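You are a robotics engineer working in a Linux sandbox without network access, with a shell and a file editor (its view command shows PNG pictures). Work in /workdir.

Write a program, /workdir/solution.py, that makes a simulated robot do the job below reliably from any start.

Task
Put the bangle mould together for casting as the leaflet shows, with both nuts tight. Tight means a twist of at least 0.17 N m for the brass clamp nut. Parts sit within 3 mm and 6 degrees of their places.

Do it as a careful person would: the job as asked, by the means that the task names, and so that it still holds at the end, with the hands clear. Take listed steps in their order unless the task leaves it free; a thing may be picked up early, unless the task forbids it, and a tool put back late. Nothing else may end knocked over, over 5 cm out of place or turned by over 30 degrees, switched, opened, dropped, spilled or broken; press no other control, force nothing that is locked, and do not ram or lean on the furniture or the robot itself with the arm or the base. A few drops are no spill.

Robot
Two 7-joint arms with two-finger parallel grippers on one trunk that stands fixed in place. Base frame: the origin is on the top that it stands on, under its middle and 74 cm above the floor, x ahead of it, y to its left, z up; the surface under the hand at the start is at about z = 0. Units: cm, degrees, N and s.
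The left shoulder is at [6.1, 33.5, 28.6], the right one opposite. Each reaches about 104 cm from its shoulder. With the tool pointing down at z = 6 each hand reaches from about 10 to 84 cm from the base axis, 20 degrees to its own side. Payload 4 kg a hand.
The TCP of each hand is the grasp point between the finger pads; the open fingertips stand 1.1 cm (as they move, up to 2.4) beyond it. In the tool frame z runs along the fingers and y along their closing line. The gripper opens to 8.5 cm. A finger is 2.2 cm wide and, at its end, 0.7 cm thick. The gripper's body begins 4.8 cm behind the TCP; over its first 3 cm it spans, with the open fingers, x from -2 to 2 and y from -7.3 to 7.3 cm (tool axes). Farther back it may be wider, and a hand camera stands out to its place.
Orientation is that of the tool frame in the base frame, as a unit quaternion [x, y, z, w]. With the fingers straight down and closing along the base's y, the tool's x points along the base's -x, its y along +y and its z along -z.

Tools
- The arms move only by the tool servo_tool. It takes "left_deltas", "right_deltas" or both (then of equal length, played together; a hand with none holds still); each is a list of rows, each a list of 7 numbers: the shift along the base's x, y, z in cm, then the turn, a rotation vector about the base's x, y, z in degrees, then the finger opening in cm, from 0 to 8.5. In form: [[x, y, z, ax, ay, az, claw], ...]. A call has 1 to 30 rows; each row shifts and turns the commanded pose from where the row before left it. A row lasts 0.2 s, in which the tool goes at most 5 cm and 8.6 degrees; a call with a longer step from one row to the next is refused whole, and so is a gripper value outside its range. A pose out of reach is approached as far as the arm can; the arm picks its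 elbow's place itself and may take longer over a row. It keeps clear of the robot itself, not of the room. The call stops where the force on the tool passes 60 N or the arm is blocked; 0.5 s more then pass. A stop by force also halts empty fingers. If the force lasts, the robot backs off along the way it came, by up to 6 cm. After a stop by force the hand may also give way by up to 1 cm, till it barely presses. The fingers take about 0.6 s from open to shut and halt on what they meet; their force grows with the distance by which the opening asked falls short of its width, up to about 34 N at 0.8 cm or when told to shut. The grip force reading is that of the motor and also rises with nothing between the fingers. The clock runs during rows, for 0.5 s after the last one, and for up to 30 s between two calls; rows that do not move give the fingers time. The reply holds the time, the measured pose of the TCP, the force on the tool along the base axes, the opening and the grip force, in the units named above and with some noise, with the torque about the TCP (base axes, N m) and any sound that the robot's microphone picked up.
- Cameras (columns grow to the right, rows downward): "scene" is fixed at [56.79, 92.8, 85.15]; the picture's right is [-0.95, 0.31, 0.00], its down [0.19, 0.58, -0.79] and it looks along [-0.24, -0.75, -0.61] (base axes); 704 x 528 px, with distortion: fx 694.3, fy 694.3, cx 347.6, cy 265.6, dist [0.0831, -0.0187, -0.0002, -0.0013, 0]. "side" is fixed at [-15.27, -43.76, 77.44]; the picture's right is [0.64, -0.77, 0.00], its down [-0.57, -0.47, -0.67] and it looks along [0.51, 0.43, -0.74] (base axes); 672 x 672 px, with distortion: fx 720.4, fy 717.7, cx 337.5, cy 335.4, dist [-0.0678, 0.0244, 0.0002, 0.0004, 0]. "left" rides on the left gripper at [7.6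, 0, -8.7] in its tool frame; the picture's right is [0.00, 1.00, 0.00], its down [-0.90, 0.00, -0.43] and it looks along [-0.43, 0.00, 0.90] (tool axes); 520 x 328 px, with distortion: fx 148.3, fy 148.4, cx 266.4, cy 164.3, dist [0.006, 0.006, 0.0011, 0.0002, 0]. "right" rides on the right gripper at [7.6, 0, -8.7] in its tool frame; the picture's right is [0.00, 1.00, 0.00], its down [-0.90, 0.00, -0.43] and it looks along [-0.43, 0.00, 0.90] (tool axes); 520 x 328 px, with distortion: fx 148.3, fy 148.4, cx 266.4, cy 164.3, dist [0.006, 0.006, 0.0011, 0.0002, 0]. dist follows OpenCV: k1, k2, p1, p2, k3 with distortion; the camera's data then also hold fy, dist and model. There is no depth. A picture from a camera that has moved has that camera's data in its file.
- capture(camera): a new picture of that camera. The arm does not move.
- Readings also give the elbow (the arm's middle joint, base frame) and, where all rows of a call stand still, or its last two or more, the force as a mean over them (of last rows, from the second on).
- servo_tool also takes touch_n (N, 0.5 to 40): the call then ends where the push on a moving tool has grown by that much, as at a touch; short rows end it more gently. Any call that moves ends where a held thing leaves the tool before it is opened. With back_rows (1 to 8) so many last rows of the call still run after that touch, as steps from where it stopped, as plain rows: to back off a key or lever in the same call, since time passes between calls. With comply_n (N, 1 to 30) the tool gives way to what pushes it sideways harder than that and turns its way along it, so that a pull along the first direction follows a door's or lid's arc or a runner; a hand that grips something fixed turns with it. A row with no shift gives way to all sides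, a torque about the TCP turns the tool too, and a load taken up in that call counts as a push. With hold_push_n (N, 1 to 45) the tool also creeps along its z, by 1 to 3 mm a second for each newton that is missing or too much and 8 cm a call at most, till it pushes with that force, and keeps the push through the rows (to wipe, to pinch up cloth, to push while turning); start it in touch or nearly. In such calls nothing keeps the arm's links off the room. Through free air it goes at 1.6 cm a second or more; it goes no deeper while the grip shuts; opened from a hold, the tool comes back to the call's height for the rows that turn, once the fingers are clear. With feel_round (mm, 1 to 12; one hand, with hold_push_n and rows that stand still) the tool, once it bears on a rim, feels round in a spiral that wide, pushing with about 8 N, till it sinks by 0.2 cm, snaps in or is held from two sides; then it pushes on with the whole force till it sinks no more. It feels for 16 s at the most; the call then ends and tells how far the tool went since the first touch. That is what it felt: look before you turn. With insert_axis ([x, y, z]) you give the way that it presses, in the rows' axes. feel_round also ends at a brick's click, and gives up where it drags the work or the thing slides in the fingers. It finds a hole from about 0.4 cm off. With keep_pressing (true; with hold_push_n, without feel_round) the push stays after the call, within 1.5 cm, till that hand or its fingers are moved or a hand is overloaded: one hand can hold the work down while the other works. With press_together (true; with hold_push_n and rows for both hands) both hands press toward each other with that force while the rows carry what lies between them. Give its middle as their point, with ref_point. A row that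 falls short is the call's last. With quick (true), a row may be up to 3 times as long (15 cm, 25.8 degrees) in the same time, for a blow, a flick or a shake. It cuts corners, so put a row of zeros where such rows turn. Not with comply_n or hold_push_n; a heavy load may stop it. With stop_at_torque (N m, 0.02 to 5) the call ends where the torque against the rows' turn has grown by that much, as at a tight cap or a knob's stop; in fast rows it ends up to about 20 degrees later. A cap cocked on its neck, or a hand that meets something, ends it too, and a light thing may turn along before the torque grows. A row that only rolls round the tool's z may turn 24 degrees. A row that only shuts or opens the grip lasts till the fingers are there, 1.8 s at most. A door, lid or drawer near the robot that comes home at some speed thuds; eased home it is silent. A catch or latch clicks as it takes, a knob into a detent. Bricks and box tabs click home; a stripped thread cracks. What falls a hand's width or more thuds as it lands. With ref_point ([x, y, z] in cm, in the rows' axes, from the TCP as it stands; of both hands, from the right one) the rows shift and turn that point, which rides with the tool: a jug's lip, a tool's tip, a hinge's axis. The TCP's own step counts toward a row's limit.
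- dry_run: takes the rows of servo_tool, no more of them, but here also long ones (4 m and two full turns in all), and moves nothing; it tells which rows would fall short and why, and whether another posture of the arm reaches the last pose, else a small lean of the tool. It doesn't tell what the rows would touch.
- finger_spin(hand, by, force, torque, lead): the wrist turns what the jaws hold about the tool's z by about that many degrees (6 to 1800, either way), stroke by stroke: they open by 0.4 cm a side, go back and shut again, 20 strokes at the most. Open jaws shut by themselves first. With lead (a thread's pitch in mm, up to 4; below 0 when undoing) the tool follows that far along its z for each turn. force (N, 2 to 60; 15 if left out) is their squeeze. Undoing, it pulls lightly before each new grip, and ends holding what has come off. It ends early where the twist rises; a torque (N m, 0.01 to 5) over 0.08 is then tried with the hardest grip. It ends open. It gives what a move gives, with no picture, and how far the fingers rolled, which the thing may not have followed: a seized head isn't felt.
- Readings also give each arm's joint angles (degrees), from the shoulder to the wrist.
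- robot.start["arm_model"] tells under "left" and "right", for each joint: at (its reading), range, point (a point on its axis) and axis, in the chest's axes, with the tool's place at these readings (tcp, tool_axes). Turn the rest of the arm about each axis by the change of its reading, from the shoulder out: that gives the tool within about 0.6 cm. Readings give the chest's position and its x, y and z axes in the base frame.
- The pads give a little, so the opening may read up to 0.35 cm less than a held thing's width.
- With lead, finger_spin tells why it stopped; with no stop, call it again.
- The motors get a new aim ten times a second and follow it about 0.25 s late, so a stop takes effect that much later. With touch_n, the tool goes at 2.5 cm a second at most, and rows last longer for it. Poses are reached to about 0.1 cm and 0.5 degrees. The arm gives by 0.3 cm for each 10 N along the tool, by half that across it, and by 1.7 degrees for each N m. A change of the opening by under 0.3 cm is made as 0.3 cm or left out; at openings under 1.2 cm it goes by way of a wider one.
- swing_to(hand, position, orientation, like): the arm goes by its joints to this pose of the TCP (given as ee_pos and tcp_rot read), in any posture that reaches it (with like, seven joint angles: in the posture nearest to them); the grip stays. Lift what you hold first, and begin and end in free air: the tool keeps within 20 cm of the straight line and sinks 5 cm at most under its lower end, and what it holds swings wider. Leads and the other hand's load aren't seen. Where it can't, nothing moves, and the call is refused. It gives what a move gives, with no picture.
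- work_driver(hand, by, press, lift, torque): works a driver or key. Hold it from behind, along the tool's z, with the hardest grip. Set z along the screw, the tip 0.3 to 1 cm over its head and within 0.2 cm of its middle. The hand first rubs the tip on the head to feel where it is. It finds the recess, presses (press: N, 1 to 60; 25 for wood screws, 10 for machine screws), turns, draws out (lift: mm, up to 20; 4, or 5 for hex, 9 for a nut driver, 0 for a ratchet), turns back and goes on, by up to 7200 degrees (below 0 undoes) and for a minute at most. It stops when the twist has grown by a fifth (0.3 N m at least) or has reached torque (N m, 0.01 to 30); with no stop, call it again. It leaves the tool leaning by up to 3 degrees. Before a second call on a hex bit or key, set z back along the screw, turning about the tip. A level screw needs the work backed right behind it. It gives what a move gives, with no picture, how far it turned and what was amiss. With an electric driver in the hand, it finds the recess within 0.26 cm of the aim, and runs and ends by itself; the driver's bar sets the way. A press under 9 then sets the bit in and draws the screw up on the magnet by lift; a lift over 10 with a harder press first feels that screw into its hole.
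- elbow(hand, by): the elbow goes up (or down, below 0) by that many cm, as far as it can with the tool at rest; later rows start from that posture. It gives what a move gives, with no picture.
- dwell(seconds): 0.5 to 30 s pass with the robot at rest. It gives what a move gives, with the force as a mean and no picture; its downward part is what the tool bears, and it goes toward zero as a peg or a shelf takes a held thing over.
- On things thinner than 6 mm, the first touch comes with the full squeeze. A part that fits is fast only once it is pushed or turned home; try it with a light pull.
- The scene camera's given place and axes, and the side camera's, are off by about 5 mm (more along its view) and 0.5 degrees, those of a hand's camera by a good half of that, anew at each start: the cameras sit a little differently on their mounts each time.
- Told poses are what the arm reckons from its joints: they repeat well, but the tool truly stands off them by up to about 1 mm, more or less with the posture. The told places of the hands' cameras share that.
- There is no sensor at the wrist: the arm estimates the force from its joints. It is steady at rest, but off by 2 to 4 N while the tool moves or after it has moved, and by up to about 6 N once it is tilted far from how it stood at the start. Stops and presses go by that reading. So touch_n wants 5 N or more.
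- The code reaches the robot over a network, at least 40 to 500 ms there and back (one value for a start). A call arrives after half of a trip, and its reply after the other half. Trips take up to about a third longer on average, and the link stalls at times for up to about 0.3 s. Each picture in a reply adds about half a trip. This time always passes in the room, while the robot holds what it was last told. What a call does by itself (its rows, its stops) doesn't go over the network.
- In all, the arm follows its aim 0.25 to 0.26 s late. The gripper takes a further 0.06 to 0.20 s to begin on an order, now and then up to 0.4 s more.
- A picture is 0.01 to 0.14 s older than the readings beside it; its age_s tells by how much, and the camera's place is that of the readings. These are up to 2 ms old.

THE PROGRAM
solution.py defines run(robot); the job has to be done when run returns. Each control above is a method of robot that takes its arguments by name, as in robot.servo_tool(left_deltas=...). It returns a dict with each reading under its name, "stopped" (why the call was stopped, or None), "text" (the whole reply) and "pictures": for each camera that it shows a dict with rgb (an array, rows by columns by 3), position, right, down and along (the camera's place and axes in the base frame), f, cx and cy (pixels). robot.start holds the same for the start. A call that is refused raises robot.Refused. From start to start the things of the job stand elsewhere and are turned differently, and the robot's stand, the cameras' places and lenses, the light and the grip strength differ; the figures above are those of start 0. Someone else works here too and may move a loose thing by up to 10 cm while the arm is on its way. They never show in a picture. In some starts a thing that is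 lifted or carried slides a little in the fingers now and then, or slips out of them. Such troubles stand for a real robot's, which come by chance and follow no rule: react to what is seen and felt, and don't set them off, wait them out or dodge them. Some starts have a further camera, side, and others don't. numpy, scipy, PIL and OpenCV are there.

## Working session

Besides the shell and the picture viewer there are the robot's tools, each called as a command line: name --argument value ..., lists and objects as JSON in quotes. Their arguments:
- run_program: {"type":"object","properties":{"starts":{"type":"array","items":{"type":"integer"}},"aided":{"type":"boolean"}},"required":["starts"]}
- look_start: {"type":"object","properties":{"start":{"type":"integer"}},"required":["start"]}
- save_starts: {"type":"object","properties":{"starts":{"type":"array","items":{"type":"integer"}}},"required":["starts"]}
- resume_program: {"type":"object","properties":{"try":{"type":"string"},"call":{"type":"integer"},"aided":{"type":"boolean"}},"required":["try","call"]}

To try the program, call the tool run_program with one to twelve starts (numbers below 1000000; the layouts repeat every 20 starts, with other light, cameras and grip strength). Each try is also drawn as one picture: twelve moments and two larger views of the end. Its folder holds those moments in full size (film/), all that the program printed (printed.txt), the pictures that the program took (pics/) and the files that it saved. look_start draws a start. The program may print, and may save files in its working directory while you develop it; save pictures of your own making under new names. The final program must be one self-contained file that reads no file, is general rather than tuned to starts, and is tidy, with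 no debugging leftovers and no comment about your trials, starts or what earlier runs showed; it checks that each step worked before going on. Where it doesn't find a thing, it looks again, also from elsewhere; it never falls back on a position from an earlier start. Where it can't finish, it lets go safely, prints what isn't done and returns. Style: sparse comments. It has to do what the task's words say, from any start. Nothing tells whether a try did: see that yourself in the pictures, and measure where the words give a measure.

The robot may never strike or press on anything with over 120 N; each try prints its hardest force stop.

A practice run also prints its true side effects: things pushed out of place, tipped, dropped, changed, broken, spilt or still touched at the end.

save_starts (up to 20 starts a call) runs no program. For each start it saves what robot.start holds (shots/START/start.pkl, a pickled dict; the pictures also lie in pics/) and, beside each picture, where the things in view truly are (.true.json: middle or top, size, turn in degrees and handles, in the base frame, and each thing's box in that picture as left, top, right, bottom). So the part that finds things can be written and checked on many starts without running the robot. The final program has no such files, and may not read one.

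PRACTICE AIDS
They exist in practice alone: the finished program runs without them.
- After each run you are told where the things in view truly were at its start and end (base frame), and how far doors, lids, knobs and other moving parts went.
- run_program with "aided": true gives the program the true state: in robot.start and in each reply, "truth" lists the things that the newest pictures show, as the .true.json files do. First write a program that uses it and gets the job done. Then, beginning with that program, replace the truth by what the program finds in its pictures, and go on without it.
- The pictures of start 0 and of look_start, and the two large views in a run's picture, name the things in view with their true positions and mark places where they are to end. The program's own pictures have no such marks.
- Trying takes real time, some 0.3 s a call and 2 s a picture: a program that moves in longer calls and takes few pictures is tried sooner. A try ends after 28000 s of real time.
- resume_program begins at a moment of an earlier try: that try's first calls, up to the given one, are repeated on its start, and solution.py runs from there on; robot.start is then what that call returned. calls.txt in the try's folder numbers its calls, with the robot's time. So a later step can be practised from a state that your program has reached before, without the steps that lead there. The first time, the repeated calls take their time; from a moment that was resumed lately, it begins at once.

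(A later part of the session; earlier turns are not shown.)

```bash
cd /workdir; sed -n 1,360p src/f_job.py
```

```text
# ---------------------------------------------------------------- the job

STEPS = [CORE, SHELL, SHELL, PLATE, NUT, NUT, VENT, CONE]
WORK_AREA = np.array([[9.0, -55.0], [54.0, 55.0]])
FELT, SURFACES = 0.5, (0.3, 1.3, 3.2)
PITCH, NUT_START, SPIN_OPENING = 0.1, 0.63, 3.8
TIGHT, FIRM = 0.18, 0.3
SHELL_DROP, SHELL_HOVER, RUN_UP, DRAG = 1.3, 2.1, 1.5, 3.0


class Seat:
    """Where a part belongs on another. Its foot engages at the height entry, and is let go short of its place."""

    def __init__(self, on, at, turned, entry, short=0.0):
        self.on, self.at, self.turned, self.entry, self.short = on, np.array(at, float), turned, entry, short

    @property
    def p(self):
        return self.on.at(self.at)

    @property
    def yaw(self):
        return self.on.yaw + self.turned

    def apart(self, other):
        return np.linalg.norm(other.p - self.p) + abs(wrap(other.yaw - self.yaw))

    def holds(self, part):
        """Whether the part sits here; a nut may still stand high on its stud, a shell be askew on it."""
        anchor = np.array([STUD * (part.kind is SHELL), 0, 0])
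        off = part.at(anchor) - self.p - turn([0, 0, self.yaw]) @ anchor
        return (np.hypot(*off[:2]) < 0.35 and -0.4 < off[2] < (0.85 if part.kind is NUT else 0.3)
                and part.R[2, 2] > (0.997 if part.kind.big else 0.98)
                and (part.kind.round or abs(wrap(part.yaw - self.yaw)) < 15))


class Job(Bench):

    def __init__(self, robot):
        super().__init__(robot)
        self.asides, self.reviewed, self.nudges = itertools.cycle((0, 30, -75, 90)), False, 0

    def fitted(self, kind):
        return [part for part in self.parts if part.kind is kind and part.fitted]

    def loose(self, kind):
        return [part for part in self.parts if part.kind is kind and not part.fitted]

    def seats(self, kind):
        """The free places for a part of this kind."""
        on = (self.fitted(PLATE) or self.fitted(BASE))[0]
        if kind is CORE:
            return [Seat(on, BASE_TOP * UP, 0, 2.25)]
        if kind is SHELL:
            turns = [first.yaw - on.yaw + 180 for first in self.fitted(SHELL)] or [0, 180]
            return [Seat(on, STUD * (np.round(heading(by)) - heading(by)) + BASE_TOP * UP, by, STUD_TOP, SHELL_DROP)
                    for by in turns]
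        if kind is PLATE:
            return [Seat(on, (BASE_TOP + 2) * UP, by, 6.5) for by in (0, 180)]
        if kind is NUT:
            seats = [Seat(on, (x, 0, 0.8), 0, STUD_TOP, NUT_START) for x in (STUD, -STUD)]
            return [seat for seat in seats if all(np.linalg.norm(seat.p - nut.p) > 3 for nut in self.fitted(NUT))]
        return [Seat(on, (VENT_PORT if kind is VENT else CONE_PORT) - 0.73 * UP, 0, PLATE_TOP)]

    # looking

    def look(self, arm):
        view = View(arm, self.robot.capture(camera=arm.side)['pictures'][arm.side])
        if arm.load:
            self.check_load(arm, view)
            view = view.without([arm.load.part])
        return view

    def check_load(self, arm, view):
        """Follow a held part that has slid or swung in the fingers."""
        load, kind, pinch = arm.load, arm.load.kind, arm.load.grasp.pinch
        if not arm.holds(load.grasp.width):
            raise Trouble(f'the {kind.name} slipped out')
        p, R = load.seen or (load.p, load.R)
        fits, sideways = [], 0.03 if load.seen and load.sure else 0.3
        doubt, axes = 0.04 if kind.big or load.missed else 0.35, frame(arm.pose[3], 0, arm.pose[5])
        for slid, swung, hinge in ((0, 0, 0), (0, 0, 5), (0.6, 0, 0), (0.6, 0, 5), (0, 10, 5), (0, -10, 5)):
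            body = Body(kind.shape, arm.p + arm.R @ p, arm.R @ R, (sideways, 0.1, 0.5, 0.5, hinge, 0.5), axes)
            body.pivot = pinch
            body.p, body.R = body.moved(np.array([0, 0, slid, 0, swung, 0]))
            fit([body], [view], (5, 4, 3, 2, 2))
            fits.append((body.match - doubt * bool(hinge) - 0.05 * bool(slid or swung), body))
            if hinge and body.match > 0.7:
                break
        body = max(fits, key=lambda option: option[0])[1]
        shift = ((body.at(pinch) - arm.p) @ arm.R - p - R @ pinch) * [1, 0, 1]
        swing = Rot.from_matrix(arm.R.T @ body.R @ R.T).as_rotvec(degrees=True) * [0, 1, 0]
        changed = np.linalg.norm(shift) > 0.15 or abs(swing[1]) > (1.2 if kind.big else 2.5)
        note('   in hand', shift, swing[1].round(1), f'{body.match:.2f}', 'CHANGED' * bool(changed and load.seen), np.round([f[1].match for f in fits], 2))
        if body.match > 0.5 and (changed or not load.seen):
            def moved(p, R):
                return p + R @ pinch + shift - turn(swing) @ R @ pinch, turn(swing) @ R
            if load.seen or not load.sure:
                load.p, load.R = moved(load.p, load.R)
            p, R = moved(p, R)
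        load.seen = p, R
        load.follow(arm.p, arm.R)

    def inspect(self, arm, pose, joints):
        """Look at what lies under the pose from both sides, and then from just above it."""
        near = [part.heights.max() for part in self.parts
                if np.linalg.norm(part.middle - pose[:3]) < 25 and not (arm.load and part is arm.load.part)]
        lowest = self.lowest(arm, pose[None, :3], frame(*pose[3:])[None])
        hover = raised(pose, max(5, max(near, default=0) + 1.5 - lowest))
        poses = np.array([hover + pose_at(9 * heading(pose[3] + way), by)
                          for by in (0, 25, -25) for way in (40, -40, 90, -90, 0, 135, -135)])
        angles = arm.reach(poses, joints)
        cost = strain(angles) + np.arange(21) + 50 * (self.clearance(arm, angles, 8.5, arm.load and arm.load.part) < 1)
        ways = [way for way in cost.argsort()[:2] if cost[way] < 50]
        self.travel(arm, *((poses[ways[0]], angles[ways[0]]) if ways else (hover, arm.reach(hover, joints)[0])))
        views = [self.look(arm)]
        for stop in [*poses[ways[1:]], hover]:
            arm.go(stop, 2.5)
            views.append(self.look(arm))
        return views

    def survey(self):
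        """Pictures of the whole work area, with the cameras turned another way than the last time."""
        views, aside = [], next(self.asides)
        for arm in self.arms:
            arm.claw = 8.5
            for x, y, z in ((26, 4, 22), (26, 19, 22), (28, 34, 25)):
                pose = pose_at([x, y * arm.sign, z], 180 + aside * arm.sign)
                self.travel(arm, pose, arm.postures(pose[None])[0])
                views.append(self.look(arm))
        return views

    def calibrate(self, arm, views):
        """Measure how the camera sits on the hand, from four sides of a flat part."""
        views = [view for view in views if view.arm is arm]
        parts = locate(SHELL, views, WORK_AREA, SURFACES[:1], 2) + locate(PLATE, views, WORK_AREA, SURFACES[:1])
        parts, bases = [part for part in parts if part.level], locate(BASE, views, WORK_AREA, [0])
        if not parts:
            return
        part = min(parts, key=lambda part: np.linalg.norm(part.middle - [30, 18 * arm.sign, 0]))
        out, close = part.middle - arm.shoulder, []
        spot = arm.shoulder + heading(bearing(out)) * max(25.5, np.hypot(*out[:2])) + 9 * UP
        for way in (45, 135, 225, 315):
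            pose = pose_at(spot, bearing(out) + way)
            self.travel(arm, pose, arm.postures(pose[None])[0])
            close.append(self.look(arm))
        part.freedom = np.array([1, 1, 0, 0, 0, 5.0])
        fit([part], close, (12, 10, 8, 6, 4, 3), calibrate=True)
        part.freedom[2] = 0.5
        fit([part, *bases], views + close, (4, 3, 2, 2), calibrate=True)
        note('   height', part.p, part.match, [base.match for base in bases], arm.mount)
        on_table = part.p[2] < FELT / 2 and any(base.match > 0.7 for base in bases)
        part.p[2], part.freedom[2] = 0 if on_table else FELT, 0
        fit([part], close, (4, 3, 2, 2), calibrate=True)
        note('calib', arm.side, arm.mount, part.p, part.yaw, part.match)
        arm.calibrated = part.match > 0.7
        arm.mount = arm.mount * arm.calibrated

    def track(self, views):
        """Bring the pose of the mould, and of the shells while they show, up to date."""
        mould = [part for part in self.parts if part.fitted]
        guide = (self.fitted(PLATE) or self.fitted(BASE))[0]
        poses = [(part.p, part.R) for part in mould]
        p, R = guide.p, guide.R

        def carry(to):
            change = to.R @ R.T
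            for part, (old_p, old_R) in zip(mould, poses):
                part.p, part.R = to.p + change @ (old_p - p), change @ old_R

        def guesses():
            yield Part(guide.kind, p, R)
            for guess in level_guesses(guide.kind, views, around(p, 16), [p[2]], 4):
                yield Part(guide.kind, guess.p, guess.R @ turn([0, 0, 180 * (guess.R[:, 0] @ R[:, 0] < 0)]))

        matches = []
        if guide.kind is BASE:
            views = [view.less(view.stencil(PLATE).mask) for view in views]
        for guess in guesses():
            carry(guess)
            bare = [view.without([part for part in mould if part.p[2] > p[2]]) for view in views]
            fit([guess], bare, (5, 4, 3, 2, 2))
            note('   track', guide.kind.name, guess.p - p, f'{guess.yaw - bearing(R[:, 0]):.2f} m{guess.match:.2f} s{guess.seen:.2f}')
            matches.append(guess.match)
            if guess.match > (0.7 if guide.kind is BASE and len(matches) > 1 else 0.55):
                carry(guess)
                break
        else:
            carry(Part(guide.kind, p, R))
            if matches[0] < max(0.35, max(matches) - 0.05):
                raise Trouble('the mould is not to be seen')
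        for shell in self.fitted(SHELL) if guide.kind is BASE else ():
            candidate = Body(SHELL.shape, shell.p, shell.R, (0.1, 0.1, 0, 0, 0, 5))
            candidate.pivot = np.array([STUD, 0, 0])
            fit([candidate], views, (8, 6, 4, 3, 2, 2))
            note('   shell', (candidate.p - guide.p) @ guide.R, f'{wrap(2 * (candidate.yaw - guide.yaw)) / 2:.2f} m{candidate.match:.2f} s{candidate.seen:.2f}')
            if candidate.match > 0.55 and candidate.seen > 0.2:
                shell.p, shell.R = candidate.p, candidate.R

    def take_stock(self, views):
        """Find the mould and all parts that are still loose."""
        if self.fitted(BASE):
            self.track(views)
        parts = [part for part in self.parts if part.fitted] or locate(BASE, views, WORK_AREA, [0], least=POSSIBLE)
        for kind in dict.fromkeys(STEPS) if parts else ():
            missing = STEPS.count(kind) - len(self.fitted(kind))
            if missing:
                bare = [view.without(self.fitted(kind)) for view in views]
                parts += locate(kind, bare, WORK_AREA, SURFACES, missing, least=LIKELY if kind.big else POSSIBLE)
        self.parts = parts

    def spot(self, part, views):
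        """Find the part again, close up; the record of it is replaced or struck out."""
        kind = part.kind
        others = [other for other in self.parts if other.kind is kind and other is not part]
        hints = [Part(kind, part.p + high * UP, part.R) for high in (0, 1.2)]
        found = locate(kind, [view.without(others) for view in views], around(part.middle, 13),
                       {0.3, round(part.heights.min(), 1)}, hints=hints)
        self.parts.remove(part)
        if not found:
            raise Trouble(f'the {kind.name} is not where it was')
        resting = found[0].level or (not kind.big and abs(found[0].R[2, 2]) < 0.3)
        for above in found[0].heights.min() - np.array([0, FELT]):
            found[0].p[2] -= above * (resting and abs(above) < 0.22)
        found[0].shifted = part.shifted
        self.parts.insert(0, found[0])
        return found[0]

    def begin(self):
        """Measure the room, calibrate both cameras and find the base."""
        views = [View(arm, self.robot.start['pictures'][arm.side]) for arm in self.arms]
        for arm in self.arms:
            arm.go(raised(arm.aim, max(1, 31 - arm.p[2])))
        foot = find_leaflet(views)
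        if foot is None:
            foot = find_leaflet([self.look(arm) for arm in self.arms])
        self.leaflet = self.leaflet if foot is None else foot
        for arm in self.arms + self.arms:
            if abs(arm.joints - self.rest(arm)[1]).max() > 30:
                with contextlib.suppress(Trouble):
                    arm.swing(*self.rest(arm))
        for _ in range(4):
            with contextlib.suppress(Trouble):
                note('SURVEY')
                views = self.survey()
                self.sides = [max(side, table_edge(views, sign)) for side, sign in zip(self.sides, (1, -1))]
                note('room', self.leaflet.ravel(), self.sides)
                for arm in self.arms:
                    if not arm.calibrated:
                        self.calibrate(arm, views)
                if all(arm.calibrated for arm in self.arms):
                    self.take_stock(views)
            if self.parts:
                return
        raise Trouble('the mould and its parts were not found')

    # handling

    def pick(self, arm, part, grasp, grip):
        """Take the part and lift it; tells whether the fingers got well down round it."""
        kind, back = part.kind, -frame(grip[3], 0, grip[5])[:, 2]
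        arm.claw = grasp.opening
        arm.go(offset(grip, (arm.aim[2] - grip[2]) * back), 2.0)
        arm.play(arm.still(2))
        left = arm.lower(offset(grip, back), 0.5)
        left = left + 1.0 if left else arm.lower(grip if part.upright else raised(grip, -0.15), 0.25)
        if left > part.handle(grasp)[1] + (-0.5 if part.upright else 0.05):
            self.blocked.append((grip, 4))
            raise Trouble(f'something is in the way of the {kind.name}')
        if left:
            arm.go(raised(arm.aim, 0.1))
        arm.grip(grasp.width - 1.0)
        if not arm.holds(grasp.width):
            arm.grip(grasp.opening)
            raise Trouble(f'the fingers missed the {kind.name}')
        arm.load = Load(part, grasp, arm.p, arm.R)
        arm.load.home = arm.aim, arm.joints
        if part.level and kind.big and part.p[2] < 0.7:
            self.vacated.append(arm.load.origin)
        if arm.load.sure:
            self.look(arm)
        arm.go(raised(arm.aim, 2.5), 1.0)
        self.look(arm)
        return part.upright or part.shifted or left < 0.5

    def let_go(self, arm, press_to=None):
        """Open and rise clear; if a pose is given, first press the part down with the fingertips as far as that."""
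        grasp, arm.load = arm.load.grasp, None
        arm.grip(grasp.width + 0.8)
        if press_to is not None:
            arm.go(raised(arm.aim, grasp.depth + 0.7), 1.0)
            arm.grip(grasp.width - 0.9)
            arm.lower(press_to, 0.2)
            note('   pressed', 0, arm.p[2] - press_to[2])
        arm.go(raised(arm.aim, 4.5), 1.0)
        arm.claw = 8.5

    def set_down(self, arm, pose):
        arm.lower(raised(pose, -0.3), 0.3)
        arm.load.leave(arm.p, arm.R)
        self.let_go(arm)

    def shift(self, arm):
        """Put the load down so that it is better to take; failing that where it came from, or straight down."""
        load, options = arm.load, [(100.0, *arm.load.home)]
        landings = [self.landing(arm, load, None, yaws, spot)
                    for spot in self.spots(load) for yaws in EVERY_WAY.reshape(8, -1)]
        for cost, pose, joints in sorted(landings, key=lambda option: option[0]):
            if cost + 4 < min(option[0] for option in options):
                load.leave(pose[:3], frame(*pose[3:]))
                seat = None if load.part.tipped else self.seats(load.kind)[-1]
                options.append((cost + min(50, self.plan(load.part, seat)[0]), pose, joints))
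        load.part.shifted = True
        for cost, pose, joints in sorted(options, key=lambda option: option[0]):
            note('   shift', round(cost, 1), pose)
            if cost > 50:
                self.blocked.append((pose, 3))
            with contextlib.suppress(Refusal):
                self.travel(arm, raised(pose, 2.5), arm.reach(raised(pose, 2.5), joints)[0])
                return self.set_down(arm, pose)
        self.set_down(arm, raised(arm.aim, -self.lowest(arm, arm.p[None], arm.R[None])))

    def stroke(self, arm, pose, by, may_touch):
        """Come down at the pose with shut fingers and go sideways from there."""
        arm.grip(0)
        arm.go(np.r_[pose[:2], arm.aim[2:]], 2.0)
        if not arm.lower(pose, 0.3) or may_touch:
            arm.go(offset(arm.aim, by), 0.15)
        arm.go(offset(arm.aim, 6 * UP - 0.3 * by), 1.0)
        arm.claw = 8.5

    def drag(self, part):
        """Draw a part that no hand can take away from what is next to it, with the fingertips on or behind its top."""
        obstacles, (foot_x, foot_y, _) = self.obstacles(part), self.leaflet.T

        def room(way):
            goal = (part.middle + DRAG * way)[:2]
            gaps = np.linalg.norm(obstacles[:, :2] - goal, axis=1) - obstacles[:, 3]
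            return min(gaps.min(), np.interp(goal[1], foot_y, foot_x) - goal[0])

        way, points = max(map(heading, EVERY_WAY), key=room), part.at(part.kind.points)
        top = points[points[:, 2] > points[:, 2].max() - 0.2].mean(0)
        yaws, leans, backs = np.reshape(np.meshgrid(EVERY_WAY, [0.0, -15, 15, -30, 30], [1.6, 0.8, -0.3]), (3, -1))
        poses = pose_at(top - np.outer(backs, way) - tip_reach(0) * frame(yaws, leans)[:, :, 2], yaws, leans)
        arm, pose, joints = self.handiest(poses, 0, abs(leans) / 5 - 5 * backs, part)
        note('DRAG', arm.side, pose, way)
        seen = self.spot(part, self.inspect(arm, pose, joints))
        if np.linalg.norm(seen.middle - part.middle) < 0.7:
            pose = offset(pose, seen.middle - part.middle - 0.8 * UP)
            able = np.isfinite(strain(arm.reach(offset(pose, np.outer(np.linspace(0, DRAG, 6), way)), joints)))
            self.stroke(arm, pose, DRAG * able.mean() * way, True)
            self.spot(seen, self.inspect(arm, pose, joints))

    def shed(self, arm):
        """Strike out a part that has left its place in the fingers; if it hangs on there, take it back."""
        load, arm.load = arm.load, None
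        self.parts.remove(load.part)
        arm.go(raised(arm.aim, 4), 1.0)
```

```bash
cd /workdir; sed -n 361,700p src/f_job.py; cat w/fresh.py w/build.sh w/final.py
```

```text
        arm.grip(0)
        note('   shed', arm.opening, arm.squeeze)
        if arm.opening > 0.3:
            pose, joints = load.home
            self.travel(arm, raised(pose, 6), arm.reach(raised(pose, 6), joints)[0])
            arm.lower(pose, 0.3)
        arm.grip(load.grasp.opening + 1)

    def free_hands(self):
        """Put down whatever is still held, and strike out what has been lost."""
        for arm in self.arms:
            if arm.load and arm.holds(arm.load.grasp.width):
                self.shift(arm)
            elif arm.load:
                self.shed(arm)

    def gauge(self, arm, seat, yaw):
        """Touch the plate beside the seat with the load's foot, to learn how far down that stands."""
        load, aside = arm.load, 1.7 * heading(bearing(seat.p - seat.on.p) + 90)
        poses = load.over((seat.p + [aside, -aside]) * [1, 1, 0] + PLATE_TOP * UP, yaw)
        pose = poses[self.clearance(arm, arm.reach(poses, arm.joints), arm.opening, load.part).argmax()]
        arm.go(raised(pose, 2.0), 1.0)
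        left = arm.lower(raised(pose, -0.9), 0.2)
        note('   gauge', round(left - 0.9, 2))
        arm.go(raised(pose, 2.0), 1.0)
        if not 0 < left < 1.8:
            raise Trouble(f'the {load.kind.name} sits badly in the fingers')
        load.p = load.p - (left - 0.9) * UP @ arm.R

    def insert(self, arm, seat, yaw):
        """Lower the load into its seat, trying round about wherever it lands short; tells whether it went in."""
        load, kind = arm.load, arm.load.kind
        if not kind.big:
            self.gauge(arm, seat, yaw)
        arm.go(load.over(seat.p * [1, 1, 0] + (seat.entry + 0.8) * UP, yaw), 1.0)
        short, beyond = (SHELL_HOVER, 0.0) if kind is SHELL else (seat.short, 0.7)
        centre, shift, twist, tries, ledge = np.zeros(3), np.zeros(3), 0.0, 0, seat.entry
        for count in range(24 if kind.big or load.missed else 7):
            if kind.big and count % 6 < 2:
                self.look(arm)
            goal = load.over(seat.p + shift + (short - beyond) * UP, yaw + twist)
            arm.go(np.r_[goal[:2], arm.aim[2], goal[3:]], 1.0)
            high = arm.lower(goal, 0.2) - beyond
            note('   lowered', count, round(high, 2), shift, twist)
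            if high < 0.2:
                if kind is SHELL:
                    self.rock(arm, seat, seat.p + shift, yaw)
                return high > (-0.5 if kind.big else -0.3)
            if not arm.holds(load.grasp.width):
                raise Trouble(f'the {kind.name} slipped out')
            foot, tries = seat.p[2] + short + high, tries + 1
            if foot < ledge - 0.22:
                centre, ledge, tries = shift, foot, 1
            threaded = ledge < seat.entry - 0.5
            shift = centre + (0.08 if threaded else 0.075 * np.sqrt(tries)) * heading(137.5 * tries)
            twist = 0.5 * (tries // 2 % 4) * (-1) ** tries * (threaded and kind is PLATE)
            arm.go(np.r_[arm.aim[:2], arm.p[2] + 0.3, arm.aim[3:]], 1.0)
        load.missed = True
        return False

    def rock(self, arm, seat, place, yaw):
        """Take a shell on down its stud. The second dips one horn to turn the first out of the other's way."""
        load, stud, square = arm.load, place + (STUD + 0.03) * heading(seat.yaw), -wrap(2 * seat.turned) / 2
        ways = [(SHELL_HOVER, 2.5, 0), (1.95, 2.5, 3), (1.95, -1.5, 3), (1.5, -2.5, 1.5)]
        ways += [(SHELL_DROP, square + twist, 0) for twist in (2.2, -1.4, 0.7, 0)]
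        for high, twist, dip in ways if self.fitted(SHELL) else ways[-1:]:
            attitude = yaw + twist, load.lean - dip * np.sign(load.R[1, 0])
            hole = frame(*attitude) @ (load.p + load.R @ [STUD, 0, 0.4])
            arm.go(pose_at(stud + (high + 0.4) * UP - hole, *attitude), 0.2)

    def place(self, arm, seat):
        """Carry the load to the seat and leave it there; gives the tool's pose and joint angles at the seat."""
        load = arm.load
        for _ in range(4):
            cost, pose, joints = self.landing(arm, load, seat)
            if not np.isfinite(cost):
                break
            expected = seat.p
            try:
                self.track(self.inspect(arm, pose, joints))
            except Refusal:
                continue
            seat = min(self.seats(load.kind), key=seat.apart)
            yaw = pose[3] if load.kind.round else load.yaw_for(seat.yaw)
            note('PLACE', load.kind.name, pose, joints)
            if np.linalg.norm(seat.p - expected) < 1 and abs(load.lean - pose[4]) < 5 and self.insert(arm, seat, yaw):
                self.let_go(arm, raised(arm.aim, -0.6) if load.kind is SHELL else None)
                load.part.p, load.part.R = seat.p + NUT_START * (load.kind is NUT) * UP, turn([0, 0, seat.yaw])
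                return pose, joints
        raise Trouble(f'the {load.kind.name} does not go into its place')

    def settled(self, part):
        """Count the part as fitted if it sits in one of its places."""
        for seat in self.seats(part.kind):
            if seat.holds(part):
                part.fitted, part.R = True, turn([0, 0, part.yaw])
                part.p[2] = part.p[2] if part.kind is NUT else seat.p[2]
        return part.fitted

    def outlook(self, seat):
        """How awkward it will be to stand up what lies on its side, with the plate in this seat."""
        future, cost = copy.copy(self), 0.0
        plate = Part(PLATE, seat.p, turn([0, 0, seat.yaw]))
        plate.fitted = True
        future.parts = [plate, *self.fitted(CORE), *(Part(NUT, plate.at((x, 0, 0.8)), plate.R) for x in (STUD, -STUD))]
        for part in self.loose(VENT) + self.loose(CONE):
            if not part.upright:
                grasp = part.kind.grasps[0]
                grip = part.grips(grasp, np.array([bearing(part.R[:, 2])]), -45)[0]
                load = Load(part, grasp, grip[:3], frame(*grip[3:]))
                cost += min(30, *(future.landing(arm, load, future.seats(part.kind)[0])[0] for arm in self.arms))
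        return cost

    def next_move(self, kind):
        """The next part and, if it can be taken, its seat (none: shift it), hand, grasp, pose and joint angles."""
        parts, seats, centre = self.loose(kind), self.seats(kind), self.fitted(BASE)[0].p
        parts = [part for part in parts if np.linalg.norm(part.middle - centre) < 9] or parts
        plans = {(part, seat): self.plan(part, seat) for part in parts for seat in seats}

        def total(move):
            later = [plan[0] for other, plan in plans.items() if not set(other) & set(move)]
            return plans[move][0] + 0.9 * min(later + [50]) + (self.outlook(move[1]) if kind is PLATE else 0)

        move = min(plans, key=total)
        direct, part = np.isfinite(plans[move][0]), move[0]
        ready = part.upright if kind is NUT else kind.round or part.shifted or part.R[2, 2] > 0.998
        if direct and ready:
            return *move, *plans[move][1:]
        beside = [other for other in self.parts if not other.fitted and other not in parts
                  and np.linalg.norm(other.middle - part.middle) < 7]
        shifts = {other: self.plan(other, None) for other in ([part] if direct else parts + beside)}
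        other = min(shifts, key=lambda other: shifts[other][0] + (other in beside) * (3 + 20 * other.shifted))
        if np.isfinite(shifts[other][0]):
            return other, None, *shifts[other][1:]
        return (*move, *plans[move][1:]) if direct else (part,)

    def attempt(self, kind):
        """One go at bringing a part of this kind into its place."""
        if len(self.loose(kind) + self.fitted(kind)) < STEPS.count(kind):
            self.take_stock(self.survey())
        if any(self.settled(part) for part in self.loose(kind)):
            return
        if not self.loose(kind):
            raise Trouble(f'the {kind.name} is not to be found')
        expected, *move = self.next_move(kind)
        if not move:
            self.drag(expected)
            raise Trouble(f'no hand can take the {kind.name} where it is')
        seat, arm, grasp, grip, joints = move
        note('PICK', expected.kind.name, arm.side, grip, joints, 'RELAY' * (not seat), f'CORNER{grasp.turned:.0f}' * bool(grasp.turned))
        part = self.spot(expected, self.inspect(arm, grip, joints))
        if part.kind is kind and self.settled(part):
            return
        axis = 2 if part.kind.round else 0
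        if np.linalg.norm(part.middle - expected.middle) > 1 or part.R[:, axis] @ expected.R[:, axis] < 0.97:
            raise Trouble(f'the {kind.name} keeps moving')
        askew = bearing(part.R[:, axis]) - bearing(expected.R[:, axis]) if abs(part.R[2, axis]) < 0.9 else 0
        grip = part.grips(grasp, np.array([grip[3] + askew]), grip[4])[0]
        if not self.pick(arm, part, grasp, grip) or not seat:
            self.shift(arm)
            raise Trouble(f'the {kind.name} lies awkwardly')
        last, self.reviewed = self.place(arm, seat), False
        try:
            part.fitted = True
            views = self.inspect(arm, *last)
            self.track(views)
        except Trouble:
            self.parts.remove(part)
            raise
        part.fitted = False
        if not self.settled(self.spot(part, views)):
            raise Trouble(f'the {kind.name} did not stay in its place')

    def twist(self, shell):
        return wrap(2 * (shell.yaw - self.fitted(BASE)[0].yaw)) / 2

    def crooked(self):
        """Whether a shell stands askew on its stud while it can still be turned."""
        limit = min(2 + self.nudges / 2, 5)
        return not self.fitted(PLATE) and any(abs(self.twist(shell)) > limit for shell in self.fitted(SHELL))

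    def square(self):
        """Push the side of the shell that stands most askew back into line, with the shut fingers."""
        shell, base = max(self.fitted(SHELL), key=lambda shell: abs(self.twist(shell))), self.fitted(BASE)[0]
        along, centre, poses = shell.yaw - self.twist(shell), base.p, []
        way, self.nudges = along + 90 * np.sign(self.twist(shell)), self.nudges + 1
        for ahead, lean in itertools.product((1, -1), range(-30, 31, 10)):
            attitude, overhang = (way + 90 - 90 * ahead, lean), 0.7 * np.tan(np.radians(max(0, -ahead * lean)))
            corner = centre + heading(along) - (SHELL_SIDE[1][1] + RUN_UP + overhang) * heading(way) + 2.5 * UP
            poses.append(pose_at(corner - frame(*attitude) @ [-1.1 * ahead, 0, tip_reach(0)], *attitude))
        arm, pose, joints = self.handiest(np.array(poses), 0, abs(np.array(poses)[:, 4]) / 8)
        note('SQUARE', arm.side, pose, np.array([self.twist(shell) for shell in self.fitted(SHELL)]))
        self.track(self.inspect(arm, pose, joints))
        if np.linalg.norm(base.p - centre) < 0.5:
            pose = offset(pose, base.p - centre)
            self.stroke(arm, pose, (RUN_UP + 0.08 + abs(pose[4]) / 200) * heading(way), False)
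            self.track(self.inspect(arm, pose, joints))
        if self.crooked():
            raise Trouble('the shells stand askew')

    def tighten(self):
        """Spin a nut down its stud till it takes the twist asked for, give it some more, and see that it is down."""
        nut, best = next(nut for nut in self.fitted(NUT) if not nut.tight), (np.inf,)
        grasp = NUT.grasps[0]
        for arm, ahead in itertools.product(self.arms, (-80, -95, -65)):
            stroke = nut.grips(grasp, bearing(nut.p - arm.shoulder) + ahead - np.array([0, 80, 160]), 0)
            joints = arm.postures(stroke)[::6]
            cost = strain(joints).sum() + 20 * max(0, 0.5 - self.clearance(arm, joints, SPIN_OPENING, nut).min())
            best = min(best, (cost, arm, stroke[0], joints[0]), key=lambda option: option[0])
        if len(best) == 1:
            raise Trouble('no hand can turn the nut')
        _, arm, pose, joints = best
        note('SPIN', arm.side, pose, joints)
        high = self.nut_height(nut, self.inspect(arm, pose, joints))
        seated = PLATE_TOP + grasp.at[2] - 0.95 + tip_reach(grasp.width)
        arm.claw = SPIN_OPENING
        arm.go(np.r_[nut.p[:2], arm.aim[2:]], 2.0)
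        arm.play(arm.still(2))
        if arm.lower(np.r_[arm.aim[:2], seated + max(0.0, high), arm.aim[3:]], 0.4):
            raise Trouble('the fingers do not get round the nut')
        for _ in range(4):
            stopped, rolled = arm.spin(1800, TIGHT, PITCH)
            high -= PITCH * rolled / 360
            arm.go(np.r_[arm.aim[:2], seated + max(0.0, high), arm.aim[3:]])
            if stopped:
                break
        if 'twist' in stopped:
            arm.spin(45, FIRM, PITCH)
        arm.go(raised(arm.aim, 4.5), 1.0)
        arm.unwind(pose[3], joints)
        arm.claw = 8.5
        nut.tight = self.nut_height(nut, self.inspect(arm, pose, joints)) < 0.25 and 'twist' in stopped
        if not nut.tight:
            raise Trouble('a nut does not come tight')

    def nut_height(self, nut, views):
        """How far the nut stands above the plate."""
        self.track(views)
        fits = [Body(NUT.shape, np.r_[nut.p[:2], PLATE_TOP + high], np.eye(3), (0.5, 0.5, 0.7, 0, 0, 0))
                for high in (0, NUT_START)]
        fit(fits, views, (4, 3, 2, 2))
        seen = max(fits, key=lambda body: body.match)
        note('   nut', seen.p - nut.p, seen.p[2], f'{seen.match:.2f}')
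        if seen.match < LIKELY or np.linalg.norm((seen.p - nut.p)[:2]) > 0.5:
            self.parts.remove(nut)
            raise Trouble('a nut is not to be seen on its stud')
        nut.p = seen.p
        return nut.p[2] - PLATE_TOP

    def review(self):
        """Look the finished mould over; what has left its port has to be fitted again."""
        plate = self.fitted(PLATE)[0]
        poses = pose_at([*plate.p[:2], 11], EVERY_WAY)
        arm, pose, joints = self.handiest(poses, 8.5, 3 * abs(np.sin(np.radians(EVERY_WAY - plate.yaw))))
        note('REVIEW', arm.side, pose)
        views = self.inspect(arm, pose, joints)
        self.track(views)
        self.reviewed = True
        for part in self.fitted(VENT) + self.fitted(CONE):
            part.fitted = False
            with contextlib.suppress(Trouble):
                self.settled(self.spot(part, views))

    def to_do(self):
        """The steps that are left, in the leaflet's order, each as words and as a function."""
        steps = []
        for kind in dict.fromkeys(STEPS):
            missing = STEPS.count(kind) - len(self.fitted(kind))
            steps += [(f'fit a {kind.name}', functools.partial(self.attempt, kind))] * missing
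            if kind is SHELL and self.crooked():
                steps.append(('square the shells', self.square))
            if kind is NUT:
                steps += [('tighten a nut', self.tighten)] * (2 - sum(nut.tight for nut in self.fitted(NUT)))
        return steps + [('look the mould over', self.review)] * (not self.reviewed)

    def assemble(self):
        self.begin()
        in_a_row, in_all = 0, 0
        while self.to_do():
            try:
                self.free_hands()
                self.to_do()[0][1]()
                in_a_row = 0
            except Trouble as trouble:
                note('TROUBLE', trouble)
                in_a_row, in_all = in_a_row + 1, in_all + 1
                if in_a_row > 14 or in_all > 40:
                    raise

    def withdraw(self):
        """Put down what is still held and take both hands clear."""
        for _ in range(3):
            with contextlib.suppress(Trouble):
                self.free_hands()
            for arm in self.arms:
                with contextlib.suppress(Trouble):
                    if arm.p[2] < 14:
                        arm.go(raised(arm.aim, 15 - arm.p[2]), 1.5)
                    self.park(arm)


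def run(robot):
    job = Job(robot)
    try:
        job.assemble()
        print('The mould is put together and both nuts are tight.')
    except Exception as trouble:
        note('GAVE UP', __import__('traceback').format_exc())
        print(f'Stopped, as {trouble}. Not done: {", ".join(words for words, _ in job.to_do())}.')
    job.withdraw()


import pickle, base64
_S = pickle.loads(base64.b64decode(b'gASVXQ0AAAAAAAB9lCiMB3N0b3BwZWSUTowEdGV4dJRYugIAAHQ6IDAuMApsZWZ0X2VlX3BvczogWzQ0LjgsIDEwLjM1LCAyOC4xM10KbGVmdF90Y3Bfcm90OiBbLTAuMDAxLCAxLjAsIDAuMDAxLCAwLjBdCmxlZnRfY29udGFjdF9mb3JjZTogWzAuMCwgMC4wLCAtMC4xXQpsZWZ0X3dyaXN0X3RvcnF1ZTogWzAuMCwgMC4wLCAwLjAxXQpsZWZ0X2dyaXBwZXJfd2lkdGg6IDguNTIKbGVmdF9ncmlwX2ZvcmNlOiAwLjEKbGVmdF9qb2ludCBhbmdsZXM6IFs4LjUsIDI0LjAsIC0zMi4zLCA4NC45LCAxMy4xLCA3NC45LCAxMzcuOV0KbGVmdF9lbGJvdzogWzIyLjY5LCAzMS4xLCA2Ny4xOV0KcmlnaHRfZWVfcG9zOiBbNDUuNDcsIC0yOS43OCwgMjguODZdCnJpZ2h0X3RjcF9yb3Q6IFswLjAsIDEuMCwgMC4wLCAwLjAwMV0KcmlnaHRfY29udGFjdF9mb3JjZTogWzAuMCwgMC4wLCAwLjBdCnJpZ2h0X3dyaXN0X3RvcnF1ZTogWzAuMCwgMC4wLCAwLjBdCnJpZ2h0X2dyaXBwZXJfd2lkdGg6IDguNTIKcmlnaHRfZ3JpcF9mb3JjZTogMC4wCnJpZ2h0X2pvaW50IGFuZ2xlczogWy00NS4yLCAzOS4xLCAtODcuNSwgOTMuMiwgMzkuMiwgODUuOSwgMTM1LjJdCnJpZ2h0X2VsYm93OiBbMjMuNSwgLTUyLjMxLCA2MS42XQpjaGVzdCBwb3NpdGlvbjogWy0wLjAsIDAuMDIsIDI4LjU4XQpjaGVzdCBheGVzOiBbWzEuMCwgMC4wMDA0LCAwLjBdLCBbLTAuMDAwNCwgMS4wLCAwLjBdLCBbMC4wLCAwLjAsIDEuMF1dlIwBdJRHAAAAAAAAAACMC2xlZnRfZWVfcG9zlF2UKEdARmZmZmZmZkdAJLMzMzMzM0dAPCFHrhR64WWMDGxlZnRfdGNwX3JvdJRdlChHv1BiTdLxqfxHP/AAAAAAAABHP1BiTdLxqfxHAAAAAAAAAABljBJsZWZ0X2NvbnRhY3RfZm9yY2WUXZQoRwAAAAAAAAAARwAAAAAAAAAAR7+5mZmZmZmaZYwRbGVmdF93cmlzdF90b3JxdWWUXZQoRwAAAAAAAAAARwAAAAAAAAAARz+EeuFHrhR7ZYwSbGVmdF9ncmlwcGVyX3dpZHRolEdAIQo9cKPXCowPbGVmdF9ncmlwX2ZvcmNllEc/uZmZmZmZmowRbGVmdF9qb2ludCBhbmdsZXOUXZQoR0AhAAAAAAAAR0A4AAAAAAAAR8BAJmZmZmZmR0BVOZmZmZmaR0AqMzMzMzMzR0BSuZmZmZmaR0BhPMzMzMzNZYwKbGVmdF9lbGJvd5RdlChHQDawo9cKPXFHQD8ZmZmZmZpHQFDMKPXCj1xljAxyaWdodF9lZV9wb3OUXZQoR0BGvCj1wo9cR8A9x64UeuFIR0A83Cj1wo9cZYwNcmlnaHRfdGNwX3JvdJRdlChHAAAAAAAAAABHP/AAAAAAAABHAAAAAAAAAABHP1BiTdLxqfxljBNyaWdodF9jb250YWN0X2ZvcmNllF2UKEcAAAAAAAAAAEcAAAAAAAAAAEcAAAAAAAAAAGWMEnJpZ2h0X3dyaXN0X3RvcnF1ZZRdlChHAAAAAAAAAABHAAAAAAAAAABHAAAAAAAAAABljBNyaWdodF9ncmlwcGVyX3dpZHRolEdAIQo9cKPXCowQcmlnaHRfZ3JpcF9mb3JjZZRHAAAAAAAAAACMEnJpZ2h0X2pvaW50IGFuZ2xlc5RdlChHwEaZmZmZmZpHQEOMzMzMzM1HwFXgAAAAAABHQFdMzMzMzM1HQEOZmZmZmZpHQFV5mZmZmZpHQGDmZmZmZ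mZljAtyaWdodF9lbGJvd5RdlChHQDeAAAAAAABHwEonrhR64UhHQE7MzMzMzM1ljA5jaGVzdCBwb3NpdGlvbpRdlChHgAAAAAAAAABHP5R64UeuFHtHQDyUeuFHrhRljApjaGVzdCBheGVzlF2UKF2UKEc/8AAAAAAAAEc/Ojbi6xxDLUcAAAAAAAAAAGVdlChHvzo24uscQy1HP/AAAAAAAABHAAAAAAAAAABlXZQoRwAAAAAAAAAARwAAAAAAAAAARz/wAAAAAAAAZWWMCHBpY3R1cmVzlH2UjAlhcm1fbW9kZWyUfZQojARsZWZ0lH2UKIwCYXSUXZQoR0AhFHrhR64UR0A3+FHrhR64R8BAKj1wo9cKR0BVPCj1wo9cR0AqGZmZmZmaR0BSuZmZmZmaR0BhPCj1wo9cZYwFcmFuZ2WUXZQoXZQoR8Bl4AAAAAAAR0Bl4AAAAAAAZV2UKEfAX4AAAAAAAEdAX4AAAAAAAGVdlChHwGXgAAAAAABHQGXgAAAAAABlXZQoR0AAAAAAAAAAR0BiIAAAAAAAZV2UKEfAZeAAAAAAAEdAZeAAAAAAAGVdlChHwF1AAAAAAABHQF1AAAAAAABlXZQoR8Bl4AAAAAAAR0Bl4AAAAAAAZWWMBXBvaW50lF2UKF2UKEdAGAAAAAAAAEdAQIAAAAAAAEfAKaj1wo9cKWVdlChHQBhR64UeuFJHQEDD1wo9cKRHAAAAAAAAAABlXZQoR0AtQo9cKPXDR0BAceuFHrhSR0AzOuFHrhR7ZV2UKEdANrCj1wo9cUdAPyPXCj1wpEdAQ0uFHrhR7GVdlChHQEKgAAAAAABHQDEuFHrhR65HQECj1wo9cKRlXZQoR0BGaj1wo9cKR0Ako9cKPXCkR0A+go9cKPXDZV2UKEdARmeuFHrhSEdAJKj1wo9cKUdAK4UeuFHrhWVljARheGlzlF2UKF2UKEcAAAAAAAAAAEcAAAAAAAAAAEe/8AAAAAAAAGVdlChHP8MCDEm6XjVHP++lEZzgdfdHAAAAAAAAAABlXZQoRz/ZtxdY4hllR7+u36Q/5ckdRz/tPQfIS13MZV2UKEc/43p4bCJoCkc/6GtQsPJ7s0e/y9B8hLXcxmVdlChHP+bw2ETQE6lHv+SufVZs9B9Hv9C6xxDLKV9lXZQoRz/lbi6xxDLKRz/nw2ETQE6lRz9G8AaNuLrHZV2UKEe/M6kqMFUyYUc/U6kqMFUyYUe/8AAAAAAAAGVljAZzbGlkZXOUXZQoiYmJiYmJiWWMA3RjcJRdlChHQEZnrhR64UhHQCSuFHrhR65Hv9wo9cKPXClljAl0b29sX2F4ZXOUXZQoXZQoR7/wAAAAAAAAR79VTJhfBvaURz8zqSowVTJhZV2UKEe/VUyYXwb2lEc/8AAAAAAAAEc/U6kqMFUyYWVdlChHvzOpKjBVMmFHP1OpKjBVMmFHv/AAAAAAAABlZXWMBXJpZ2h0lH2UKGguXZQoR8BGnCj1wo9cR0BDjMzMzMzNR8BV3hR64UeuR0BXSj1wo9cKR0BDnCj1wo9cR0BVeZmZmZmaR0Bg5hR64UeuZWgwXZQoXZQoR8Bl4AAAAAAAR0Bl4AAAAAAAZV2UKEfAX4AAAAAAAEdAX4AAAAAAAGVdlChHwGXgAAAAAABHQGXgAAAAAABlXZQoR0AAAAAAAAAAR0BiIAAAAAAAZV2UKEfAZeAAAAAAAEdAZeAAAAAAAGVdlChHwF1AAAAAAABHQF1AAAAAAABlXZQoR8Bl4AAAAAAAR0Bl4AAAAAAAZWVoOV2UKF2UKEdAGAAAAAAAAEfAQIAAAAAAAEfAKaj1wo9cKWVdlChHQBZ64UeuFHtHwECwo9cKPXFHAAAAAAAAAABlXZQoR0AtBR64UeuFR8BFoAAAAAAAR0AwVHrhR64UZV2UKEdAN4euFHrhSEfASiUeuFHrhUdAQIeuFHrhSGVdlChHQEL5mZmZmZpHwEKij1wo9cNHQD/9cKPXCj1lXZQoR0BGuFHrhR64R8A9z1wo9cKPR0A/PXCj1wo9ZV2UKEdARrmZmZmZmkfAPczMzMzMzUdALPrhR64Ue2VlaEJdlChdlChHAAAAAAAAAABHAAAAAAAAAABHP/AAAAAAAABlXZQoRz/mtq59Vmz0Rz/minHeaa1DRwAAAAAAAAAAZV2UKEe/3G3F1jiGWUc/3Kcd5prULEe/6NT987ZFomVdlChHv+B4bCJoCdVHP+Ka1Cw8nu1HP+Qpx3mmtQtlXZQoR7/mpXp4bCJoR7/mfvnbItDlRz+yEtdzGPxQZV2UKEe/5o24uscQy0c/5rNnoPkJbEe/TX2/SH/LkmVdlChHv1VMmF8G9pRHvxo24uscQy1HP/AAAAAAAABlZWhLXZQoiYmJi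YmJiWVoTV2UKEdARrrhR64Ue0fAPczMzMzMzUc/0o9cKPXCj2VoT12UKF2UKEe/8AAAAAAAAEcAAAAAAAAAAEe/VUyYXwb2lGVdlChHAAAAAAAAAABHP/AAAAAAAABHPxo24uscQy1lXZQoRz9VTJhfBvaURz8aNuLrHEMtR7/wAAAAAAAAZWV1dXUu'))
VAC = [29.6, 21.0, 0.5]
_init = Job.__init__
def _new(self, robot):
    robot.start = {**_S, **robot.start}
    robot.start['pictures'] = {s: robot.capture(camera=s)['pictures'][s] for s in ('left', 'right')}
    _init(self, robot); self.vacated.append(np.array(VAC))
Job.__init__ = _new
_att = Job.attempt
def _attempt(self, kind):
    if kind is not CORE: raise SystemError('core done')
    _att(self, kind)
Job.attempt = _attempt
#!/bin/bash
# build.sh [extra files...]  : development build
cat src/a_motion.py src/b_vision.py src/c_parts.py src/d_plan.py src/e_find.py src/f_job.py "$@" w/dbg.py > solution.py
python -m py_compile solution.py
import re,ast,sys
text=''.join(open(f'src/{f}.py').read() for f in 'a_motion b_vision c_parts d_plan e_find f_job'.split())
lines=[l for l in text.split('\n') if not re.match(r'\s*note\(',l)]
out='\n'.join(lines)
assert 'note' not in out
tree=ast.parse(out)
open(sys.argv[1] if len(sys.argv)>1 else 'solution.py','w').write(out)
print(len(lines),'lines; longest',sorted(((len(l),i+1) for i,l in enumerate(lines)),reverse=True)[:14])
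# unused names
names=[n.id for n in ast.walk(tree) if isinstance(n,ast.Name) and isinstance(n.ctx,ast.Load)]+[n.attr for n in ast.walk(tree) if isinstance(n,ast.Attribute) and isinstance(n.ctx,ast.Load)]
for n in ast.walk(tree):
    if isinstance(n,(ast.FunctionDef,ast.ClassDef)) and n.name not in names and not n.name.startswith('__'): print('unused def',n.name)
    if isinstance(n,ast.Attribute) and isinstance(n.ctx,ast.Store) and n.attr not in names: print('unused attr',n.attr,n.lineno)
    if isinstance(n,ast.FunctionDef):
        loads={m.id for m in ast.walk(n) if isinstance(m,ast.Name) and isinstance(m.ctx,ast.Load)}
        for m in ast.walk(n):
            if isinstance(m,ast.Name) and isinstance(m.ctx,ast.Store) and m.id not in loads and m.id!='_': print('unused local',n.name,m.id,m.lineno)
        for a in n.args.args:
            if a.arg not in loads and a.arg!='self': print('unused arg',n.name,a.arg)
for n in tree.body:
    if isinstance(n,ast.Assign):
        for m in ast.walk(n):
            if isinstance(m,ast.Name) and isinstance(m.ctx,ast.Store) and m.id not in names: print('unused global',m.id)
```

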